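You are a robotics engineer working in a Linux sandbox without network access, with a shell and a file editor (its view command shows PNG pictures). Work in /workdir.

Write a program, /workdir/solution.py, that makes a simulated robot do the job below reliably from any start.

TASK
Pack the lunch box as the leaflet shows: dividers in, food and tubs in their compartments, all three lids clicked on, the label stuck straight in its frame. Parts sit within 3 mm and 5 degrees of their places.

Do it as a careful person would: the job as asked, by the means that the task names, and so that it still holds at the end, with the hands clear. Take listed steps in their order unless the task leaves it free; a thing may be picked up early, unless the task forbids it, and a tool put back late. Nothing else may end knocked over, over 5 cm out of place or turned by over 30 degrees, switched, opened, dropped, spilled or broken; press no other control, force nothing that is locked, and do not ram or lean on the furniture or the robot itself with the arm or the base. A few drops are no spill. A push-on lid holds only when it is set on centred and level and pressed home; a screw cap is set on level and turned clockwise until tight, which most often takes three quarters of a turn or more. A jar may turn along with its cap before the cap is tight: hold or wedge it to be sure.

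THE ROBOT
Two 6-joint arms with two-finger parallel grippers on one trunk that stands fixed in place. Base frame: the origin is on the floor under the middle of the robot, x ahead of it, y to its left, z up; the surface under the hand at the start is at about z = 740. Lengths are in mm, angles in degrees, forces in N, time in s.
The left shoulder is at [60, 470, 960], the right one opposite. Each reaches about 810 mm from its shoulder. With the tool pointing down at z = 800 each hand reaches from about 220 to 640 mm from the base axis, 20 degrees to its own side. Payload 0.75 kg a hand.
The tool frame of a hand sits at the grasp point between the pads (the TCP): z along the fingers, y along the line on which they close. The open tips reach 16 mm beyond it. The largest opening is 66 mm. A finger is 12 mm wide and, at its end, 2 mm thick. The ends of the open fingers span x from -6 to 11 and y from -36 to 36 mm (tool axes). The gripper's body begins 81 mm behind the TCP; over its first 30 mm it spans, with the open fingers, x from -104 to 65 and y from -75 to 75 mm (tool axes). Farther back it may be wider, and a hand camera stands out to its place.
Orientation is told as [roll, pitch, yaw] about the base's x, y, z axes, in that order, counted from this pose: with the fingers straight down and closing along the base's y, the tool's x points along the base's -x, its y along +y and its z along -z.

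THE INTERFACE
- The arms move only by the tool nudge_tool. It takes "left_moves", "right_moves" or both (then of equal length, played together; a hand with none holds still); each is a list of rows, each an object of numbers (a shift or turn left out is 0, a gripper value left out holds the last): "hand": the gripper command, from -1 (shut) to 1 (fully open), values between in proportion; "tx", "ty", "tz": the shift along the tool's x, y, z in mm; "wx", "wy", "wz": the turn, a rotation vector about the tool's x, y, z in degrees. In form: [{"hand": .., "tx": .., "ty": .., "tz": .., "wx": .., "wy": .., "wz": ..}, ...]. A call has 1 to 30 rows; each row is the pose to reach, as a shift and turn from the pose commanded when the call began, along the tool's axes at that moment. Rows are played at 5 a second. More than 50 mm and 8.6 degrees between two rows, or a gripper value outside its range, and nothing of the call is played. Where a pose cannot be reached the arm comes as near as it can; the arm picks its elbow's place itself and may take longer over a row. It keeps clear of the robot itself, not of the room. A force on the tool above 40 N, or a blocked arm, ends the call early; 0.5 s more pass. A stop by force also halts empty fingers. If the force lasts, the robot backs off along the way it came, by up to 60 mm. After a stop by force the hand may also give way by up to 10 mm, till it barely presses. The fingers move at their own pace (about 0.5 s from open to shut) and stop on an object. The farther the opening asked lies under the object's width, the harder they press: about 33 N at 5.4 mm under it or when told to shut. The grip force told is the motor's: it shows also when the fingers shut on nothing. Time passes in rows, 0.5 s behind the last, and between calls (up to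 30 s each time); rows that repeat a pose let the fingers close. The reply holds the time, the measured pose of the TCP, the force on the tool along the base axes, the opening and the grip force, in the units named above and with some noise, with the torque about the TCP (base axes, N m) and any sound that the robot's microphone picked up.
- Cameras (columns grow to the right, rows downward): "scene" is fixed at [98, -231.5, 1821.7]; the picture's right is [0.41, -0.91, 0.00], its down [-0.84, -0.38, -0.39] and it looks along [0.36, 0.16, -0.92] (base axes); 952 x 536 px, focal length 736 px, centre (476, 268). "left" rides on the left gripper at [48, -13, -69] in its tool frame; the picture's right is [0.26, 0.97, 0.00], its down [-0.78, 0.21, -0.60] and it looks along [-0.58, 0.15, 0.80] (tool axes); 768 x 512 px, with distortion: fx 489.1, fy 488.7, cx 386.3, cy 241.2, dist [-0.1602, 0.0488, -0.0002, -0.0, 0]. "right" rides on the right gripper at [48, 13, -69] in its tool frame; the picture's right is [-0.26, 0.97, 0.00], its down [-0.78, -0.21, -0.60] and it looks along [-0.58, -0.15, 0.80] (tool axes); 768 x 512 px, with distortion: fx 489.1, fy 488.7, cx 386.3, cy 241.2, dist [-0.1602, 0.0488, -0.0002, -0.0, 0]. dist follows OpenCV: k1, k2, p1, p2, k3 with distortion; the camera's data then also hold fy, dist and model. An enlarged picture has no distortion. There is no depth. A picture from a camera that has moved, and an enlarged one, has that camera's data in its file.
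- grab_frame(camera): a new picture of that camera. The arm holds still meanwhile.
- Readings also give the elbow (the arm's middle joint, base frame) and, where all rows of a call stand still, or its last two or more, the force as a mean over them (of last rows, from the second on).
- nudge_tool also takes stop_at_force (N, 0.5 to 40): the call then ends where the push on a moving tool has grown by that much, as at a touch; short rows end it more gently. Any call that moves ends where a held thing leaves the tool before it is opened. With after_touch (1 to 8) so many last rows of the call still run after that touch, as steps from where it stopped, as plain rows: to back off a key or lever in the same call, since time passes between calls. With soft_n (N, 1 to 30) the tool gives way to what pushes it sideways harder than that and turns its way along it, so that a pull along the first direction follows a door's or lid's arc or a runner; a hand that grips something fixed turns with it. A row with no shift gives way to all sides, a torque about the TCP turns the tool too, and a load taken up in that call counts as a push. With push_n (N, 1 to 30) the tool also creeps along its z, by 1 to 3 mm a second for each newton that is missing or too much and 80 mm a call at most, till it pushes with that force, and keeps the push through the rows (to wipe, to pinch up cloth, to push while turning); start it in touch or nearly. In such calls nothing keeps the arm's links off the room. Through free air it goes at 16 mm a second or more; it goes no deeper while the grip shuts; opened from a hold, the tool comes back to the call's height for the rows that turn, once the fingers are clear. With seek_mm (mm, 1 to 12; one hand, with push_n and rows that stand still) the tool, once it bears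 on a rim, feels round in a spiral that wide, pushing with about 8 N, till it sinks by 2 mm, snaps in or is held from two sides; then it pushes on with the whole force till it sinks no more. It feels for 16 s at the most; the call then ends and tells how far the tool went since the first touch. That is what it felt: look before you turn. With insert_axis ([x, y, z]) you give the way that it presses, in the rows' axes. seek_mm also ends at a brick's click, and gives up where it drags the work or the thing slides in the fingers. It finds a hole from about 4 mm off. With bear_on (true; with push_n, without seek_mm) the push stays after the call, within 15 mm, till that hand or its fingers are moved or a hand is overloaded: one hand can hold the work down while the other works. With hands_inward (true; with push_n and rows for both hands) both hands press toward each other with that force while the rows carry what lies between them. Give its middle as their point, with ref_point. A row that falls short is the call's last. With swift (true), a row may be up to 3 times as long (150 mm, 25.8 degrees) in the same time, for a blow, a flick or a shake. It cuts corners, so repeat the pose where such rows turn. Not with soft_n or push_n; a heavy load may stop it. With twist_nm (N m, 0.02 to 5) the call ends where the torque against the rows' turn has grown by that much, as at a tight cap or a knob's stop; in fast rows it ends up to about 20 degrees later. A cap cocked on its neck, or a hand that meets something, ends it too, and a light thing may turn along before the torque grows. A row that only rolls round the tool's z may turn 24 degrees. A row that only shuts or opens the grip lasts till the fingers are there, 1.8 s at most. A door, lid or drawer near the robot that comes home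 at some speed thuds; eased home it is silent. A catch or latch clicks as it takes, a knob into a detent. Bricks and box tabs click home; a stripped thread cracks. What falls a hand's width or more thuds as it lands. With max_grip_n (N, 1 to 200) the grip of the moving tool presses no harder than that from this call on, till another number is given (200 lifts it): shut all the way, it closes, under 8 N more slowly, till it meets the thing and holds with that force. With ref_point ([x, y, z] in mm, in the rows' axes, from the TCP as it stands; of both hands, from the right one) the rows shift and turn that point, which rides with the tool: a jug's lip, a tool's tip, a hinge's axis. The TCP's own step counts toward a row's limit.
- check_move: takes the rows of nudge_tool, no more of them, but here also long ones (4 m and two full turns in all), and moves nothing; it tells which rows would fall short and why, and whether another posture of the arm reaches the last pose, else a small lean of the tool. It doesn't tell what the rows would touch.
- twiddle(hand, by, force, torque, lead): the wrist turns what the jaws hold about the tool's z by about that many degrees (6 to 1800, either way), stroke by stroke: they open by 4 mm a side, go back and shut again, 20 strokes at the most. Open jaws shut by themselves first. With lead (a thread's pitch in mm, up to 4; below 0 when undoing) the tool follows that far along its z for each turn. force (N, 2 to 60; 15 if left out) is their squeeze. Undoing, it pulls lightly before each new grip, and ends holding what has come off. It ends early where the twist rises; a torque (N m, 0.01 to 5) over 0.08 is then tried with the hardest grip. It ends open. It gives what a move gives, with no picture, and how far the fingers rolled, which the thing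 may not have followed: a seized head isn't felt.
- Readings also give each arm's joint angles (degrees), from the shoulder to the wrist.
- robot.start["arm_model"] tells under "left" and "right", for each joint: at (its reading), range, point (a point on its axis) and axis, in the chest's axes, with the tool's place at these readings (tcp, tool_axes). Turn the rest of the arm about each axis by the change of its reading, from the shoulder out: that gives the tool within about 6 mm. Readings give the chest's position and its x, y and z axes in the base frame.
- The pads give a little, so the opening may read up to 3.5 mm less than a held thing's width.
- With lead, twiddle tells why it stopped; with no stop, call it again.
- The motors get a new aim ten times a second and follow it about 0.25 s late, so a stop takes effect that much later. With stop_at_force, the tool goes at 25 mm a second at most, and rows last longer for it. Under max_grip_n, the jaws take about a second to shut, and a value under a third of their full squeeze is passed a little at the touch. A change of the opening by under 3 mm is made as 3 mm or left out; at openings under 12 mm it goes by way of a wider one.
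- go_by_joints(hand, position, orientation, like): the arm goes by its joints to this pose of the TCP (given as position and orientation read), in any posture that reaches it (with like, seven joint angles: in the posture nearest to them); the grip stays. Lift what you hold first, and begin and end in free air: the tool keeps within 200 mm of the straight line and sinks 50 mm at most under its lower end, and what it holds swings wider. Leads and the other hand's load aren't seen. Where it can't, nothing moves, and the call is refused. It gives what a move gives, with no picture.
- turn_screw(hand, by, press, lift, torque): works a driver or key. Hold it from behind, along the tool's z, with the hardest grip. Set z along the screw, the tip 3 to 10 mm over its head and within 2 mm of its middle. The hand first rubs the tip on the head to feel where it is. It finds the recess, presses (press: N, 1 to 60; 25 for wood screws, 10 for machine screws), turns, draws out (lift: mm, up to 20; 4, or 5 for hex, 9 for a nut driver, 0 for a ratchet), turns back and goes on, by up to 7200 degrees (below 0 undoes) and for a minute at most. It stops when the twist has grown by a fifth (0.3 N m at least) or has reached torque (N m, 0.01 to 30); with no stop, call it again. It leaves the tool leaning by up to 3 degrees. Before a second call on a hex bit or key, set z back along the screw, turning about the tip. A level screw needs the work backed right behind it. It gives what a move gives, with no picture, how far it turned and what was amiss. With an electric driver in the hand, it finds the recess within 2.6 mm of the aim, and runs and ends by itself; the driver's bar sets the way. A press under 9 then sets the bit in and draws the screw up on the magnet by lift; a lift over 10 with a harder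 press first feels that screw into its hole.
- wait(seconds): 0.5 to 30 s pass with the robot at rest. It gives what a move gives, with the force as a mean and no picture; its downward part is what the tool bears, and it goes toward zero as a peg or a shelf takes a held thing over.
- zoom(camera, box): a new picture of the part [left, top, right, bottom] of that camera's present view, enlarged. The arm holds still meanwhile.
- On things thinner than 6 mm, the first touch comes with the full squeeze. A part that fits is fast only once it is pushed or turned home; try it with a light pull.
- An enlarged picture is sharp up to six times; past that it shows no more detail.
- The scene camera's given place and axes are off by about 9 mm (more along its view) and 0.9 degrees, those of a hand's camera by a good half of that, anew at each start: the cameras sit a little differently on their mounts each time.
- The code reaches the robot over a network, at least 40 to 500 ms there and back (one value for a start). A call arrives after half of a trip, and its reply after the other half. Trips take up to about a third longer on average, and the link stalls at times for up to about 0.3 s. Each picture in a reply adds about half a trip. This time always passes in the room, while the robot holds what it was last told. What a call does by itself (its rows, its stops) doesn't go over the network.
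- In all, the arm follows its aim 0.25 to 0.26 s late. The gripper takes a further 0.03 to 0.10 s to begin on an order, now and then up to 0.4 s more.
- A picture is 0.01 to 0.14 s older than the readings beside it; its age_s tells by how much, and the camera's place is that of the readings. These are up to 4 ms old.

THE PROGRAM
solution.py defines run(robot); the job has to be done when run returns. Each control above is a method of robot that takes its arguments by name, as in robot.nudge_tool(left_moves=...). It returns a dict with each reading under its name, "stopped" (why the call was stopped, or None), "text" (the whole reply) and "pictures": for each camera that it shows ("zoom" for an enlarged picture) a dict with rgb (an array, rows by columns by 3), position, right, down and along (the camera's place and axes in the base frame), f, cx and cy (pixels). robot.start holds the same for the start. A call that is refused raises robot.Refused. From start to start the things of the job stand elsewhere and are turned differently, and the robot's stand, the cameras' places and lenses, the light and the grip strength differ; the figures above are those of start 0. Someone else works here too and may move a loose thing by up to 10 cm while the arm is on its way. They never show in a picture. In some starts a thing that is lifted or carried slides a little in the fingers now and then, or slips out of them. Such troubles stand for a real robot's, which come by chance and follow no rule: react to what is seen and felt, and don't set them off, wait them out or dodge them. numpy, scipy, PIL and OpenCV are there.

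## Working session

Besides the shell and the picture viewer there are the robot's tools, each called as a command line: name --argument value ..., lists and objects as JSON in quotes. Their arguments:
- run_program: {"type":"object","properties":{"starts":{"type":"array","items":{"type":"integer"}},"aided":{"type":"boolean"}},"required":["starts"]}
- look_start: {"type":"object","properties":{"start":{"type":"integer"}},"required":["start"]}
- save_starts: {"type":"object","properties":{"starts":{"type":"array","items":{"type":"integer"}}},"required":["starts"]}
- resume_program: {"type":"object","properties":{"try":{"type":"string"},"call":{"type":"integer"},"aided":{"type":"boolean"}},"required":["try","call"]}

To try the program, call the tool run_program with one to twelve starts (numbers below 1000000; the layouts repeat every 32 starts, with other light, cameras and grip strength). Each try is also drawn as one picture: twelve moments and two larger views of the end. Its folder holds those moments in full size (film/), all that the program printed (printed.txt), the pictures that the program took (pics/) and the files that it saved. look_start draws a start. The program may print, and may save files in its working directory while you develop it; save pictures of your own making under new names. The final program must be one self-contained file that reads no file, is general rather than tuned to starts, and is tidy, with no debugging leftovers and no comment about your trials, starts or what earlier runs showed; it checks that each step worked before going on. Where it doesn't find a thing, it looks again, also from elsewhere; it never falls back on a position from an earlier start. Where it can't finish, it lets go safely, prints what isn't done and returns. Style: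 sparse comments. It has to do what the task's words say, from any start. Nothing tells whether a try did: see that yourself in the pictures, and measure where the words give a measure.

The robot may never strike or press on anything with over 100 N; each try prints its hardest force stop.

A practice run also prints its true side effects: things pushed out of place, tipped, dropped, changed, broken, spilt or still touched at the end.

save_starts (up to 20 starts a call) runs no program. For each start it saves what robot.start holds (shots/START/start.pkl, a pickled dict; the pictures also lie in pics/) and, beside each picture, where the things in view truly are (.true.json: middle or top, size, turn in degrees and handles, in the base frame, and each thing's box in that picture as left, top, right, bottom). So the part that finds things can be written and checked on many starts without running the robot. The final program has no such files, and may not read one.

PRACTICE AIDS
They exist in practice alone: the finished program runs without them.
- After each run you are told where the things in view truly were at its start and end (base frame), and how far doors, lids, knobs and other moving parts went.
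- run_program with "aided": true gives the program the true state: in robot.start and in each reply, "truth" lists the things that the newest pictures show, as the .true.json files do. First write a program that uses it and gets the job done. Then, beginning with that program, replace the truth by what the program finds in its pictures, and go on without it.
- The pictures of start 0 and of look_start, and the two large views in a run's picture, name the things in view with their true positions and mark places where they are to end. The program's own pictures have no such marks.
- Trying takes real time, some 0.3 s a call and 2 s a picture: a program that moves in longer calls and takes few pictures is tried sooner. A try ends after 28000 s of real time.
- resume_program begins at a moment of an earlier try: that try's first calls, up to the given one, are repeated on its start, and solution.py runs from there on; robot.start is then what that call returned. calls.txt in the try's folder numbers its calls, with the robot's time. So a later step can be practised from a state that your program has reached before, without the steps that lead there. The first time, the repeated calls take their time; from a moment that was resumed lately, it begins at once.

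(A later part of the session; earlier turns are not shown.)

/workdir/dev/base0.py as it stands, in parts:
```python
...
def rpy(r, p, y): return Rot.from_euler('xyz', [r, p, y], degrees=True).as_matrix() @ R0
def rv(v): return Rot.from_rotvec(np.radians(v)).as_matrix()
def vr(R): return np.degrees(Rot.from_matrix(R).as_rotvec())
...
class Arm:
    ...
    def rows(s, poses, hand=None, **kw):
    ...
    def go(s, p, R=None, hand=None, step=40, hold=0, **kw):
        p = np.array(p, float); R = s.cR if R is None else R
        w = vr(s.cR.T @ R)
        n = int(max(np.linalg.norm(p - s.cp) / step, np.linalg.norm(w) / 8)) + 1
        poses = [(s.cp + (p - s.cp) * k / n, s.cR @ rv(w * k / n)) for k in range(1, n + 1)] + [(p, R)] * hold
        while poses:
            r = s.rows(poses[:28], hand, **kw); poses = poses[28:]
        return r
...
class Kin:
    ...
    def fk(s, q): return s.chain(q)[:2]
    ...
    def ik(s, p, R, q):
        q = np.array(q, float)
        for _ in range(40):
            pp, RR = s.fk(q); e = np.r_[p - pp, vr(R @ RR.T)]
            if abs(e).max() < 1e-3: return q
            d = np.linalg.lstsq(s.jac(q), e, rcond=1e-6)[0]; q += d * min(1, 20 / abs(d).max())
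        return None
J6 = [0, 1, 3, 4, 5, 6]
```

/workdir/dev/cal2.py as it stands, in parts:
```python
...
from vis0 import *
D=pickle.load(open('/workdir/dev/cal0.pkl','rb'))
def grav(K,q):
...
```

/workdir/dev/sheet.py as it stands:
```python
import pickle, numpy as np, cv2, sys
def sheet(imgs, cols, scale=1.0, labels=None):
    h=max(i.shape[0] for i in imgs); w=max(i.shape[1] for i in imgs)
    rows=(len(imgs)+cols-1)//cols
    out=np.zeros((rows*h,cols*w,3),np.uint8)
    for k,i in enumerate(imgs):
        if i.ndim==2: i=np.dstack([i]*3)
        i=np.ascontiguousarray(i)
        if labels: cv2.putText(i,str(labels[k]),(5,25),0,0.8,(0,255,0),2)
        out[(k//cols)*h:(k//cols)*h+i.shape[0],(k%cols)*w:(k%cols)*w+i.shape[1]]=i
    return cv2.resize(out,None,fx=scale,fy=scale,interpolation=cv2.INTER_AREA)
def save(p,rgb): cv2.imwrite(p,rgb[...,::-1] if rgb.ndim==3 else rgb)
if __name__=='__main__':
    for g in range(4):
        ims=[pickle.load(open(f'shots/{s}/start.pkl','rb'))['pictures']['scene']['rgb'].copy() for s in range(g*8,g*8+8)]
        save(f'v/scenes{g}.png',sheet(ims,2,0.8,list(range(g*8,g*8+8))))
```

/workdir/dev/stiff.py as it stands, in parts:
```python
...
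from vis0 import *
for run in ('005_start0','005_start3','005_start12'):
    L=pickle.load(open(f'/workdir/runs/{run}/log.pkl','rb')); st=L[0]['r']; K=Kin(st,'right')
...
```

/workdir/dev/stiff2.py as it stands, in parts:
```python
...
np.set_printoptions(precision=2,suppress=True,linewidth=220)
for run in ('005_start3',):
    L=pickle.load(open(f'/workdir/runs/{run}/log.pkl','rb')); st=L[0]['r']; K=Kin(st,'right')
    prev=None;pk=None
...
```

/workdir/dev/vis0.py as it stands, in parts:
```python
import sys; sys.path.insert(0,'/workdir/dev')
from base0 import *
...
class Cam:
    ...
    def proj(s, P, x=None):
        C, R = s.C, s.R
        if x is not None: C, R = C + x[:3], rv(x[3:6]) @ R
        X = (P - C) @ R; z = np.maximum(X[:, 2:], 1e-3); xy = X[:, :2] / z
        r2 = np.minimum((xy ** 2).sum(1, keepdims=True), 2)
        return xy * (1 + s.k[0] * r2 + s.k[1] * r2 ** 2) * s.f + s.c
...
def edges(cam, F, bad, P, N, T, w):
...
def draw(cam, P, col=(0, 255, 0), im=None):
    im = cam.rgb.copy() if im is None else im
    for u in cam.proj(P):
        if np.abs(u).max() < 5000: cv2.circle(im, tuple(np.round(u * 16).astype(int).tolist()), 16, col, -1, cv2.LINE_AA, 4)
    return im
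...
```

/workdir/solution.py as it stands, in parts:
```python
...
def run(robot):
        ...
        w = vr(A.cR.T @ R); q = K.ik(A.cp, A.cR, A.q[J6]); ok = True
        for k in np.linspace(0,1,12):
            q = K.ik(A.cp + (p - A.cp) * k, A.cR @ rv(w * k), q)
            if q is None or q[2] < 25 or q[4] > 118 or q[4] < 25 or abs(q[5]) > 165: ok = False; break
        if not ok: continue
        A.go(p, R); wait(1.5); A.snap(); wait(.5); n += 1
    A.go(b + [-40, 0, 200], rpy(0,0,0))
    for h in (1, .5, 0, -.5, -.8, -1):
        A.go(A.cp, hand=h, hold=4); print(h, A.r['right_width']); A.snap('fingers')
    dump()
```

```bash
cd /workdir && cat dev/base0.py > solution.py; cat >> solution.py <<'EOF'
def run(robot):
    out = open('dev.txt', 'w')
    A = Arm(robot, 'right'); K = Kin(robot.start, 'right')
    def q(): return K.ik(A.p, A.R, A.q[J6])
    def send(us): A.rows([K.fk(u) for u in us])
    def show(tag, u): print(tag, q() - u, A.p - K.fk(u)[0], A.f, file=out)
    for p in ([380, -150, 860], [250, -350, 860]):
        A.go(p, rpy(0,0,0), step=25); u0 = K.ik(A.cp, A.cR, A.q[J6]); u = u0.copy()
        for sg in ([1,1,1,1,1,1], [1,-1,1,-1,1,-1]):
            sg = np.array(sg, float)
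            for d in (1.5, .5, .5, -.3, -.3, -.3, -.3, -.3, -.5, -.5, -.5, .5, .5, .5, .5):
                n = int(abs(d) / .3) + 1
                send([u + sg * d * k / n for k in range(1, n + 1)]); u = u + sg * d; show('step %.1f' % d, u)
            u = u0.copy()
            amp = np.array([.45, 1, 1, .5, .5, .6])
            for rep in range(2):
                send([u + sg * amp * a for a in (1.2, 1.2, -1, -1, .8, .8, -.65, -.65, .5, .5, -.35, -.35, .2, .2, 0)]); show('dither', u); sg = -sg
    out.close()
EOF
```

```text
(no output)
```

run_program --starts '[3]'

```text
start 3: the program ran to its end; ended at 96 s after 70 calls; force stops 0; side effects: none; picture: runs/006_start3/film.png
truly, at the start (base frame, mm): cream lunch box middle [380.0, -140.0, 765.0], turned -99.0 degrees; long divider middle [607.0, -226.0, 766.0], turned -88.0 degrees; short divider middle [537.0, -228.0, 766.0], turned -88.0 degrees; short divider middle [572.0, -227.0, 766.0], turned -88.0 degrees; small croquette middle [359.0, 273.0, 759.0], turned -92.0 degrees; glazed rib middle [357.0, 174.0, 758.0], turned -92.0 degrees; rice roll slice middle [353.0, 78.0, 755.0], turned -92.0 degrees; rice roll slice middle [277.0, 81.0, 755.0], turned -92.0 degrees; chicken bite middle [282.0, 280.0, 758.0], turned -92.0 degrees; chicken bite middle [280.0, 213.0, 758.0], turned -92.0 degrees; chicken bite middle [278.0, 146.0, 758.0], turned -92.0 degrees; radish tub middle [505.0, 194.0, 755.0], turned -68.0 degrees; sauce tub middle [561.0, 46.0, 755.0], turned 173.0 degrees; lunch box label middle [540.0, -425.0, 815.0], turned -112.0 degrees; round tub lid middle [528.0, 312.0, 745.0], turned -113.0 degrees; round tub lid middle [672.0, 137.0, 745.0], turned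 -16.0 degrees
truly, at the end (base frame, mm): cream lunch box middle [380.0, -140.0, 765.0], turned -99.0 degrees; long divider middle [607.0, -226.0, 766.0], turned -88.0 degrees; short divider middle [537.0, -228.0, 766.0], turned -88.0 degrees; short divider middle [572.0, -227.0, 766.0], turned -88.0 degrees; small croquette middle [359.0, 273.0, 759.0], turned -92.0 degrees; glazed rib middle [357.0, 174.0, 758.0], turned -92.0 degrees; rice roll slice middle [353.0, 78.0, 755.0], turned -92.0 degrees; rice roll slice middle [277.0, 81.0, 755.0], turned -92.0 degrees; chicken bite middle [282.0, 280.0, 758.0], turned -92.0 degrees; chicken bite middle [280.0, 213.0, 758.0], turned -92.0 degrees; chicken bite middle [278.0, 146.0, 758.0], turned -92.0 degrees; radish tub middle [505.0, 194.0, 755.0], turned -68.0 degrees; sauce tub middle [561.0, 46.0, 755.0], turned 173.0 degrees; lunch box label middle [540.0, -425.0, 815.0], turned -112.0 degrees; round tub lid middle [528.0, 312.0, 745.0], turned -113.0 degrees; round tub lid middle [672.0, 137.0, 745.0], turned -16.0 degrees
```

```bash
cd /workdir && cat $(ls -d runs/* | tail -1)/dev.txt | tr -s ' '
```

```text
step 1.5 [-0.2 -0.77 0.04 -0.15 -0.06 0.1 ] [ 2.49 -0.26 5.69] [-0.7 -1.4 1.8]
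step 0.5 [-0.39 -0.96 0.04 -0.16 -0.34 -0.07] [ 4.54 -0.22 6.93] [0.8 0.9 2.4]
step 0.5 [-0.3 -0.72 -0.12 -0.16 -0.26 -0.01] [4.23 0.57 5.7 ] [1.3 0.5 2.1]
step -0.3 [-0.03 -0.36 0.19 0.1 -0.16 -0.01] [0.04 0.18 1.84] [1. 1.7 0.2]
step -0.3 [ 0.25 -0.04 0.17 -0.12 0.32 0.22] [-2.55 -0.56 -0.28] [-4.8 -3.9 -0.4]
step -0.3 [0.22 0.29 0.2 0.09 0.17 0.08] [-3.12 -0.44 -2.97] [-2.9 -2.2 -0.7]
step -0.3 [ 0.24 0.62 0.16 -0.17 -0.04 0.09] [-2.39 -0.67 -5.42] [ 1.1 0.6 -2.2]
step -0.3 [0.2 0.86 0.21 0.09 0.29 0.1 ] [-4.15 -1.63 -7.43] [ 0.4 0.5 -2.8]
step -0.5 [ 0.35 0.72 0.32 -0.04 0.36 0.39] [-5.04 -1.45 -6.93] [-1.2 -1.1 -3.5]
step -0.5 [0.34 0.75 0.39 0.01 0.27 0.52] [-5.2 -1.4 -7.7] [-0.4 -0.8 -3.3]
step -0.5 [0.4 0.87 0.3 0.02 0.33 0.63] [-5.41 -0.79 -8.34] [-0.9 0. -4.1]
step 0.5 [-0.13 0.33 -0.17 -0. -0.3 0.07] [ 1.8 0.3 -1.8] [ 4.7 3.8 -1.8]
step 0.5 [-0.53 -0.15 -0.6 -0.1 0.03 -0.42] [ 5.86 -0.45 3.87] [2.6 1.3 0.7]
step 0.5 [-0.36 -0.6 -0.4 -0.08 -0.11 -0.31] [4.95 0.67 6.37] [1.1 0.3 1.6]
step 0.5 [-0.38 -0.55 -0.37 -0.04 -0.15 -0.42] [4.89 0.74 5.69] [1.6 0.4 2. ]
dither [ 0. 0.21 -0.03 -0. 0.1 -0. ] [-0.4 -0.4 -1.5] [ 1.7 0.7 -0.3]
dither [-0.17 -0.23 0.35 -0.32 -0.26 0.28] [ 1.1 -2.2 0.2] [-0.4 -1. -0.9]
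step 1.5 [-0.16 0.82 -0.72 0.01 0.2 0.32] [ 2.37 0.74 -3.06] [ 6.3 6.1 -1.9]
step 0.5 [-0.15 0.66 -0.51 0.01 -0.08 0.56] [ 2.34 0.88 -2.73] [ 5.5 6.2 -1.2]
step 0.5 [-0.12 0.87 -0.66 -0.01 0.03 0.7 ] [ 2.35 1.09 -3.61] [ 5.6 6.3 -1.6]
step -0.3 [ 0.15 0.56 -0.32 -0.23 0.08 0.25] [ 0.23 0.8 -2.8 ] [ 3.9 4.5 -1. ]
step -0.3 [ 0.3 0.25 0.01 -0.19 -0.03 0.05] [-1.41 0.93 -1.9 ] [ 0.8 1.8 -0.6]
step -0.3 [ 0.11 -0.06 0.32 -0.07 -0.22 -0.32] [-1.17 -0.32 -1. ] [-0.9 0.1 -0.4]
step -0.3 [ 0.23 -0.35 0.48 -0.02 -0.19 -0.15] [-2.34 0.06 0.5 ] [-2.6 -2.5 1. ]
step -0.3 [ 0.46 -0.35 0.21 -0.3 0.25 0.07] [-2.94 0.76 1.8 ] [-6.6 -4.8 -0.8]
step -0.5 [ 0.23 -0.81 0.71 0.01 -0.12 -0.25] [-2.99 -0.45 3.05] [-4.4 -5.3 1.9]
step -0.5 [ 0.14 -0.44 0.36 -0.08 0.29 -0.42] [-2.3 -1.1 1.8] [-5.8 -4.4 1.5]
step -0.5 [ 0.34 -0.57 0.61 -0.1 0.11 -0.45] [-3.85 -0.38 1.74] [-6.3 -4.8 1.1]
step 0.5 [-0.17 -0.06 0.08 -0.08 -0.09 0.16] [ 1.1 -1.2 0.1] [ 1. -0.5 0.2]
step 0.5 [-0.16 0.44 -0.32 -0.06 -0.26 0.4 ] [ 2.51 0.45 -1.95] [ 4. 3.8 -0.3]
step 0.5 [-0.2 0.85 -0.34 0.02 -0.25 0.46] [ 2.06 -0.04 -5.1 ] [ 5.4 5.5 -0.8]
step 0.5 [-0.36 0.75 -0.56 0.01 -0.03 0.22] [ 3.47 -0.36 -3.26] [ 4.2 5.5 -1.3]
dither [ 0.08 0.09 -0.02 -0.16 0.07 0.16] [-0.3 -0.1 -0.6] [ 0.4 -0.5 -0.7]
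dither [ 0.08 0.43 -0.07 -0.16 0.06 0.25] [-0.5 -0.3 -3.1] [-1.8 -0.3 -0.7]
step 1.5 [ 0.01 -0.65 -0.21 -0.01 -0.62 -0.25] [4.13 2.71 2.96] [0.9 0. 1.7]
step 0.5 [-0.19 -0.7 -0.3 0.09 -0.56 -0.2 ] [4.85 2.69 3.27] [1.3 0.2 1.9]
step 0.5 [-0.15 -0.52 -0.41 0.28 -0.63 -0.59] [5.08 3.69 2.8 ] [1.9 0.3 2.4]
step -0.3 [ 0.17 -0.14 -0.11 0.37 -0.43 -0.33] [1.26 2.71 0.71] [0.9 0.4 0.5]
step -0.3 [ 0.44 0.2 0.17 0.3 -0.69 0. ] [-0.66 2.28 -1.45] [0.3 1.9 0. ]
step -0.3 [ 0.42 0.01 0.51 0.35 -0.68 0.19] [-2.47 1.19 -1.88] [ 1.6 1.5 -2.5]
step -0.3 [ 0.59 0.23 0.75 0.42 -0.62 0.32] [-4.88 0.55 -3.48] [-1.1 1.4 -2.2]
step -0.3 [ 0.28 0.24 0.67 0.68 -0.49 -0.03] [-4.47 0.35 -3.24] [-0.7 1.2 -3.5]
step -0.5 [ 0.58 0.37 0.58 0.25 -0.53 0.05] [-4.05 0.71 -3.53] [-0.3 -0.2 -3.8]
step -0.5 [ 0.68 0.21 0.65 0.18 -0.48 0.25] [-4.5 0.8 -3.3] [-0.4 0.2 -3.6]
step -0.5 [ 0.46 0.41 0.58 0.27 -0.32 0.01] [-4.41 0.21 -3.86] [-1.4 0. -3.3]
step 0.5 [-0.05 -0.25 0.13 0.45 -0.68 -0.37] [1.1 1.8 0.5] [ 1.3 1.6 -0.9]
step 0.5 [-0.27 -0.65 -0.08 0.42 -0.84 -0.41] [3.95 2.51 2.77] [ 1.3 -0.1 3.6]
step 0.5 [-0.18 -0.64 -0.16 0.18 -0.73 -0.3 ] [4.23 2.45 2.86] [1.6 0.6 2.4]
step 0.5 [ 0.16 -0.37 -0.18 0.32 -0.96 -0.22] [3.73 4.11 1.76] [ 1.1 -1. 1.5]
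dither [ 0.14 -0.21 0.16 0.29 -0.56 0.24] [0.3 1.7 0.2] [-2. -0.8 1. ]
dither [ 0.5 -0.03 0.29 0.35 -0.42 -0.14] [-2. 2.1 -1. ] [-3.2 0.1 -2. ]
step 1.5 [-0.19 0.22 0.08 0.27 -1.15 0.26] [ 2.53 1.72 -1.18] [ 3.2 2. -1.5]
step 0.5 [-0.2 0.07 0.06 0.42 -1.13 -0.02] [ 2.51 2.24 -0.64] [ 3.8 2.8 -1.6]
step 0.5 [-0.13 0.19 -0.27 0.42 -0.65 0.16] [2.72 2.73 0.2 ] [ 3.5 2.3 -1.4]
step -0.3 [ 0.1 -0.18 0.09 0.36 -0.44 -0.27] [0.24 1.77 0.24] [ 1.9 0.4 -0.5]
step -0.3 [ 0.38 -0.27 0.37 0.33 -0.19 -0.07] [-2.46 1.03 -0.43] [-4.2 -2.4 0.2]
step -0.3 [ 0.42 -0.26 0.61 0.3 -0.6 -0.2 ] [-2.79 0.92 -1.39] [-3.7 -1.6 0.3]
step -0.3 [ 0.52 -0.61 0.71 0.34 -0.42 -0.63] [-3.64 0.94 -0.45] [-2.4 -1.8 0.1]
step -0.3 [ 0.57 -0.65 0.73 0.38 -0.46 -0.41] [-3.72 1.28 -0.32] [-3.8 -0.8 -0.2]
step -0.5 [ 0.38 -0.4 0.68 0.4 -0.51 -0.66] [-3.33 0.8 -1.06] [-4. -2. 0.3]
step -0.5 [ 0.36 -0.61 0.94 0.4 -0.63 -0.61] [-4.2 0.2 -1.2] [-4.4 -2.2 0.2]
step -0.5 [ 0.28 -0.5 0.82 0.41 -0.47 -0.85] [-3.94 0.08 -1.14] [-3.5 -1.9 0.8]
step 0.5 [-0.08 -0.02 0.34 0.44 -0.76 0.02] [-0.2 0.8 -1.2] [-0.1 0. -1.3]
step 0.5 [-0.02 0.27 -0.18 0.47 -0.81 0.4 ] [ 2.47 2.9 -0.36] [ 4.8 1.4 -1.4]
step 0.5 [ 0.29 0.58 -0.22 0.06 -0.94 0.74] [ 2.48 3.18 -1.42] [ 4.5 2.3 -2.3]
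step 0.5 [-0.01 0.22 -0.24 0.27 -0.83 0.03] [3.13 2.92 0.02] [ 5.1 1.6 -1.5]
dither [ 0.18 -0.2 0.29 0.53 -0.8 -0.49] [-0.2 2.3 -0.3] [-0.7 0.7 0.1]
dither [ 0.13 -0.29 0.36 0.53 -0.77 -0.55] [-0.4 1.9 -0.2] [-0.9 1.1 0.4]
```

```bash
cd /workdir && cat > dev/fing.py <<'EOF'
import sys; sys.path.insert(0,'/workdir/dev')
from vis0 import *
MN=np.array([47.68,12.63,-68.85]); RN=rv([-25.66,-33.40,100.85])
init={'005_start0':[9.8,2.69,-3.7,-.55,-.15,0],'005_start3':[7.0,.25,-4.1,-.61,.09,0],'005_start12':[4.75,-1.07,-4.6,0,.29,0]}
V=[]
for k,run in enumerate(init):
    L=pickle.load(open(f'/workdir/runs/{run}/log.pkl','rb'))
    for e in L:
        if e['kind']=='pic' and e['tag']=='fingers': V.append((k,e['r']['right_width'],e['pic']))
def cam_of(pic,m):
    c=Cam(pic); c.C=MN+m[:3]; c.R=rv(m[3:])@RN; return c
# g: A: x0,slope ; B: x0,xs,y0,ys ; D (pad +x edge): x0,slope ; tip z; ypad
def model(g,w):
    o=[]
    for s in(-1,1):
        y=s*(w/2+g[9]); t=np.arange(2,32,2.)[:,None]; pad_seen=(s<0) or w>36
        if pad_seen and w>12:
            o.append((np.c_[g[0]-g[1]*t,y+0*t,g[8]-t],[-1,0,0],[-g[1],0,-1]))
            x=np.arange(-3.5,3.6,1.)[:,None]
            if s<0 or w>60: o.append((np.c_[x,y+0*x,g[8]+0*x],[0,0,1],[1,0,0]))
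        elif s>0 and 4<w<20: o.append((np.c_[g[6]+g[7]*t,y+0*t,g[8]-t],[0,-1,0],[g[7],0,-1]))
        o.append((np.c_[g[2]+g[3]*t,y+s*(g[4]+g[5]*t),g[8]-t],[.3,s,0],[g[3],s*g[5],-1]))
    return np.vstack([a for a,_,_ in o]),np.vstack([np.tile(n,(len(a),1)) for a,n,_ in o]).astype(float),np.vstack([np.tile(t,(len(a),1)) for a,_,t in o]).astype(float)
g=np.array([-6,.2,6,.2,2,.4,6,.2,16,0.]); M=np.array(list(init.values()),float); M0=M.copy()
for w_ in (45,30,20,10,6,3,2):
    obs=[]
    for k,w,pic in V:
        c=cam_of(pic,M[k]); P,N,T=model(g,w); F=-np.minimum(c.rgb.max(2).astype(np.float32),130)
        ok,q,n=edges(c,F,np.zeros(F.shape),P,N,T,w_); obs.append((ok,q,n))
    def res(x):
        g=x[:10]; M=x[10:].reshape(3,6); o=[]
        for (k,w,pic),(ok,q,n) in zip(V,obs):
            o.append(((cam_of(pic,M[k]).proj(model(g,w)[0][ok])-q[ok])*n[ok]).sum(1))
        return np.r_[np.concatenate(o),((M-M0)*[2,2,.01,3,3,.01]).ravel(),(g[8]-16)*100,(g-[-6,.2,6,.2,2,.4,6,.2,16,0])*[1,1,1,1,1,1,1,1,1,1]*(1 if w_>5 else .1)]
    o=least_squares(res,np.r_[g,M.ravel()],loss='soft_l1',f_scale=max(.5,w_/8)); g=o.x[:10]; M=o.x[10:].reshape(3,6)
    print(w_,np.median(abs(o.fun)),g.round(3).tolist())
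print(M)
ims=[]
for k,w,pic in V[:6]:
    c=cam_of(pic,M[k]); ims.append(draw(c,model(g,w)[0]))
save('v/a.png',sheet(ims,3,.8))
EOF
python3 dev/fing.py
```

```text
45 0.79425027926351 [-4.22, 0.117, 7.41, 0.227, -1.473, 0.399, 10.658, -0.15, 16.0, 1.354]
30 0.660332638490542 [-4.492, 0.12, 6.768, 0.235, -1.459, 0.406, 15.487, -0.549, 16.0, 0.98]
20 0.6578661232156341 [-4.428, 0.121, 6.879, 0.234, -1.478, 0.402, 19.456, -0.868, 16.0, 1.011]
10 0.6064114155789062 [-4.373, 0.121, 7.022, 0.231, -1.532, 0.403, 23.66, -1.133, 16.0, 1.06]
6 0.5462900148775589 [-4.081, 0.122, 7.215, 0.227, -1.306, 0.408, 32.907, -2.034, 16.0, 0.99]
3 0.47153559798231726 [-3.486, 0.126, 7.69, 0.22, -1.085, 0.417, 60.915, -4.148, 16.0, 0.948]
2 0.30645220624296643 [-3.285, 0.124, 7.605, 0.221, -0.369, 0.411, 51.222, -4.398, 16.0, 0.837]
[[ 9.07  2.67 -5.69 -1.49 -0.14 -0.99]
 [ 7.12 -3.25 -5.94 -1.14  0.1  -0.75]
 [ 4.86 -2.49 -6.72 -0.61  0.22 -1.05]]
```

View /workdir/v/a.png

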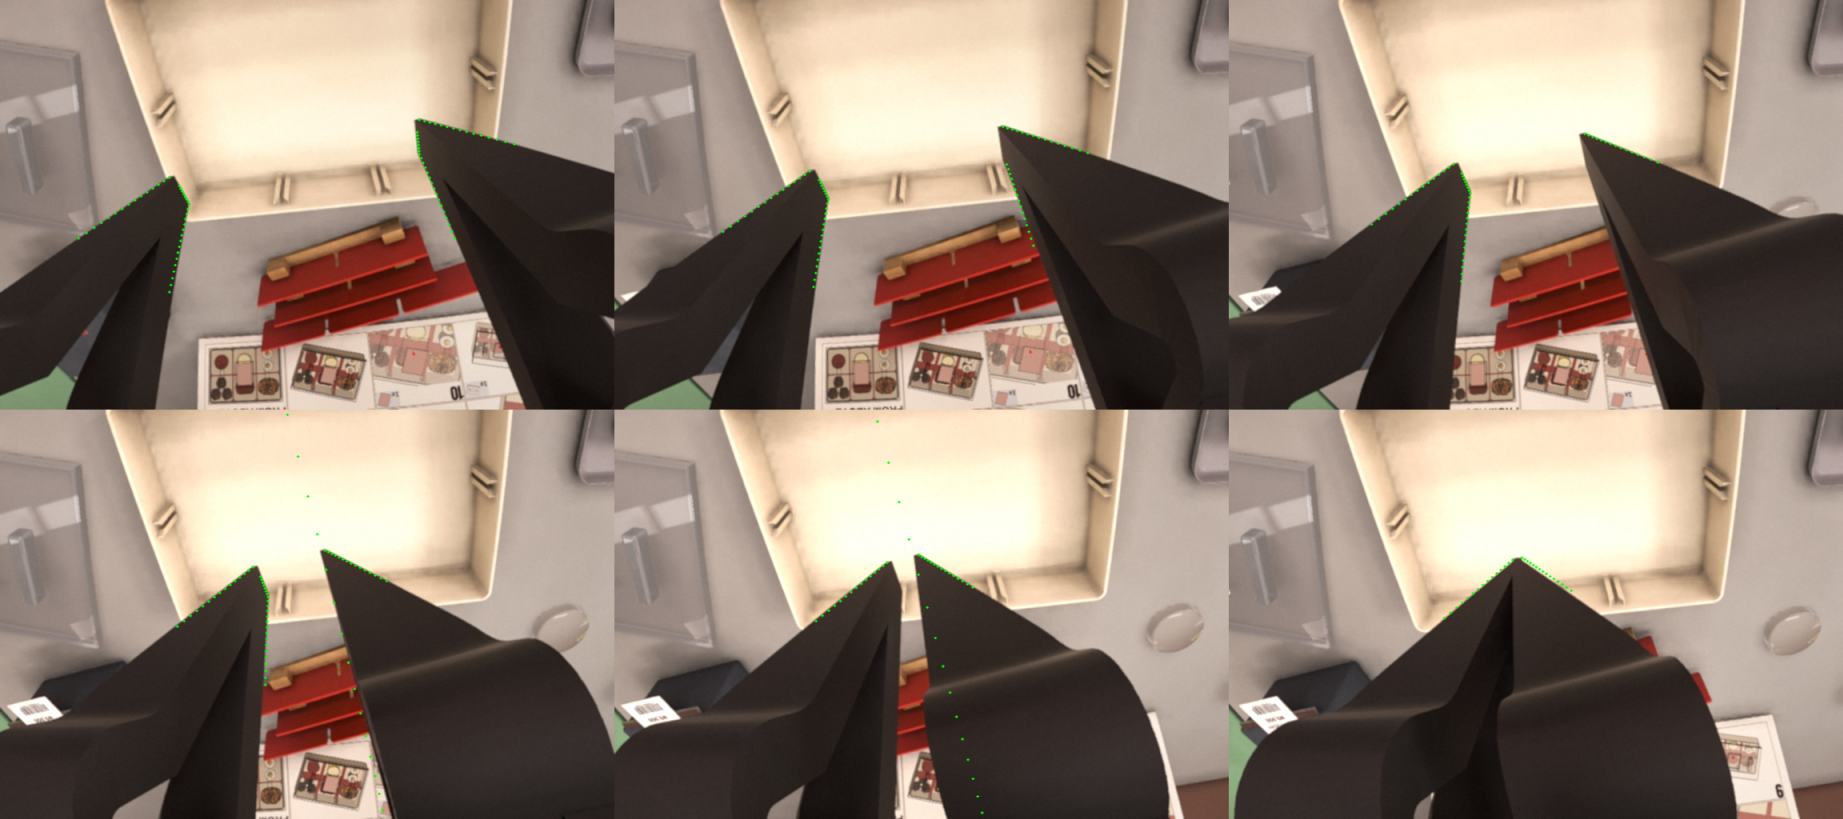

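```bash
cd /workdir && cat > dev/fing.py <<'EOF'
import sys; sys.path.insert(0,'/workdir/dev')
from vis0 import *
MN=np.array([47.68,12.63,-68.85]); RN=rv([-25.66,-33.40,100.85])
D=pickle.load(open('/workdir/dev/cal0.pkl','rb'))
init={'005_start0':[9.81,2.69,-3.64,-.55,-.15,-2.4],'005_start3':[7.0,.25,-4.18,-.61,.09,2.1],'005_start12':[4.77,-1.06,-4.48,0,.29,-.57]}
V=[];B=[]
for k,run in enumerate(init):
    L=pickle.load(open(f'/workdir/runs/{run}/log.pkl','rb')); m=D[run]['m']; x=np.array(init[run])
    B.append((m[:3]+x[:3],rv(x[3:])@rv(m[3:])))
    for e in L:
        if e['kind']=='pic' and e['tag']=='fingers' and e['r']['right_width']>3: V.append((k,e['r']['right_width'],e['pic']))
def cam_of(pic,k,m):
    c=Cam(pic); G=rv([0,0,m[0]]); c.C=G@B[k][0]+[m[2],m[3],m[1]]; c.R=rv([m[4],m[5],0])@G@B[k][1]; return c
G0=np.array([-5,.12,0,0, 6,.22,2,.4, 6,.22,0,0, 16,0.])
def model(g,w):
    o=[]; t=np.arange(2,30,2.)[:,None]
    def line(a,s,N): o.append((np.c_[a[0]+a[1]*t,s*(w/2+a[2]+a[3]*t),16-t],N,[a[1],s*a[3],-1],len(o)))
    for s in(-1,1):
        if (s<0 and w>12) or w>60:
            line(g[0:4]*[1,-1,1,1],s,[-1,0,0])
            x=np.arange(-3,4.6,1.)[:,None]
            o.append((np.c_[x,s*(w/2+g[2])+0*x,g[12]+g[13]*x],[0,0,1],[1,0,0],len(o)))
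        elif s>0 and w<20: line(g[8:12],s,[0,-1,0])
        line(g[4:8],s,[.3,s,0])
    return np.vstack([a[0] for a in o]),np.vstack([np.tile(a[1],(len(a[0]),1)) for a in o]).astype(float),np.vstack([np.tile(a[2],(len(a[0]),1)) for a in o]).astype(float),np.concatenate([[a[3]]*len(a[0]) for a in o])
g=G0.copy(); M=np.zeros((3,6)); M[:,0]=[2,-2.5,0]
for w_ in (30,20,20,10,10,6,6,3,3,2):
    obs=[]
    for k,w,pic in V:
        c=cam_of(pic,k,M[k]); P,N,T,_=model(g,w); F=-np.minimum(c.rgb.max(2).astype(np.float32),130)
        ok,q,n=edges(c,F,np.zeros(F.shape),P,N,T,w_); obs.append((ok,q,n))
    def res(x):
        g=x[:14]; M=x[14:].reshape(3,6); o=[]
        for (k,w,pic),(ok,q,n) in zip(V,obs):
            o.append(((cam_of(pic,k,M[k]).proj(model(g,w)[0][ok])-q[ok])*n[ok]).sum(1))
        return np.r_[np.concatenate(o),(M*[.01,.01,3,3,10,10]).ravel(),(g[12]-16)*100,(g-G0)*np.tile([1,10],7)*(2 if w_>5 else .1)]
    o=least_squares(res,np.r_[g,M.ravel()],loss='soft_l1',f_scale=max(.5,w_/8)); g=o.x[:14]; M=o.x[14:].reshape(3,6)
print(w_,np.median(abs(o.fun)),g.round(3).tolist())
print(M)
for (k,w,pic),(ok,q,n) in zip(V,obs):
    c=cam_of(pic,k,M[k]); P,_,_,i=model(g,w); r=((c.proj(P)-q)*n).sum(1)
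    print(k,w,' '.join('%d:%.2f'%(ok[i==j].sum(),np.median(r[ok&(i==j)]) if (ok&(i==j)).any() else 9) for j in np.unique(i)), c.C-MN, vr(c.R@RN.T))
ims=[]
for k,w,pic in V[:5]+V[5:6]:
    c=cam_of(pic,k,M[k]); ims.append(draw(c,model(g,w)[0])[100:400,150:620])
save('v/a.png',sheet(ims,3,1.2))
EOF
python3 dev/fing.py
```

```text
2 0.21354460557046795 [-1.446, 0.351, 0.081, 0.094, 8.468, 0.204, 1.502, 0.443, -1.587, -0.389, 0.06, 0.095, 16.0, 0.084]
[[ 1.9   0.66 -0.01 -0.01 -0.04  0.01]
 [-2.57  0.78 -0.07 -0.01 -0.05 -0.  ]
 [-0.22  0.31  0.08 -0.17 -0.02 -0.01]]
0 65.9 14:-0.12 7:-0.36 14:-0.11 14:-0.23 7:0.10 14:-0.28 [ 9.18  4.51 -3.  ] [-0.59 -0.12 -0.5 ]
0 50.0 14:0.03 7:-0.59 14:0.03 14:-0.03 [ 9.18  4.51 -3.  ] [-0.59 -0.12 -0.5 ]
0 33.0 14:0.29 7:-0.13 14:0.23 14:0.10 [ 9.18  4.51 -3.  ] [-0.59 -0.12 -0.5 ]
0 16.9 14:0.55 7:0.20 14:0.23 13:0.63 14:-0.18 [ 9.18  4.51 -3.  ] [-0.59 -0.12 -0.5 ]
0 6.0 14:0.38 0:9.00 14:0.02 [ 9.18  4.51 -3.  ] [-0.59 -0.12 -0.5 ]
1 65.9 14:-0.11 7:-0.12 14:-0.23 14:-0.21 7:0.01 14:-0.29 [ 7.43 -2.27 -3.36] [-0.65  0.07 -0.51]
1 49.9 14:0.10 7:0.25 14:-0.11 14:-0.07 [ 7.43 -2.27 -3.36] [-0.65  0.07 -0.51]
1 33.0 13:-0.11 7:-0.26 14:-0.02 14:-0.15 [ 7.43 -2.27 -3.36] [-0.65  0.07 -0.51]
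1 16.0 14:0.03 8:-0.03 14:0.34 13:-0.20 14:0.04 [ 7.43 -2.27 -3.36] [-0.65  0.07 -0.51]
1 6.1 14:0.47 14:-0.36 14:0.04 [ 7.43 -2.27 -3.36] [-0.65  0.07 -0.51]
2 66.1 14:-0.14 7:-0.09 14:-0.22 14:-0.35 7:0.02 14:-0.16 [ 5.   -1.34 -4.19] [-0.03  0.28 -0.77]
2 49.9 14:0.36 7:0.40 14:-0.14 14:-0.30 [ 5.   -1.34 -4.19] [-0.03  0.28 -0.77]
2 33.1 14:-0.11 7:-0.20 14:0.21 14:0.05 [ 5.   -1.34 -4.19] [-0.03  0.28 -0.77]
2 15.9 14:0.06 7:0.10 14:0.20 12:0.23 14:-0.27 [ 5.   -1.34 -4.19] [-0.03  0.28 -0.77]
2 6.1 14:0.58 13:-0.33 14:0.09 [ 5.   -1.34 -4.19] [-0.03  0.28 -0.77]
```

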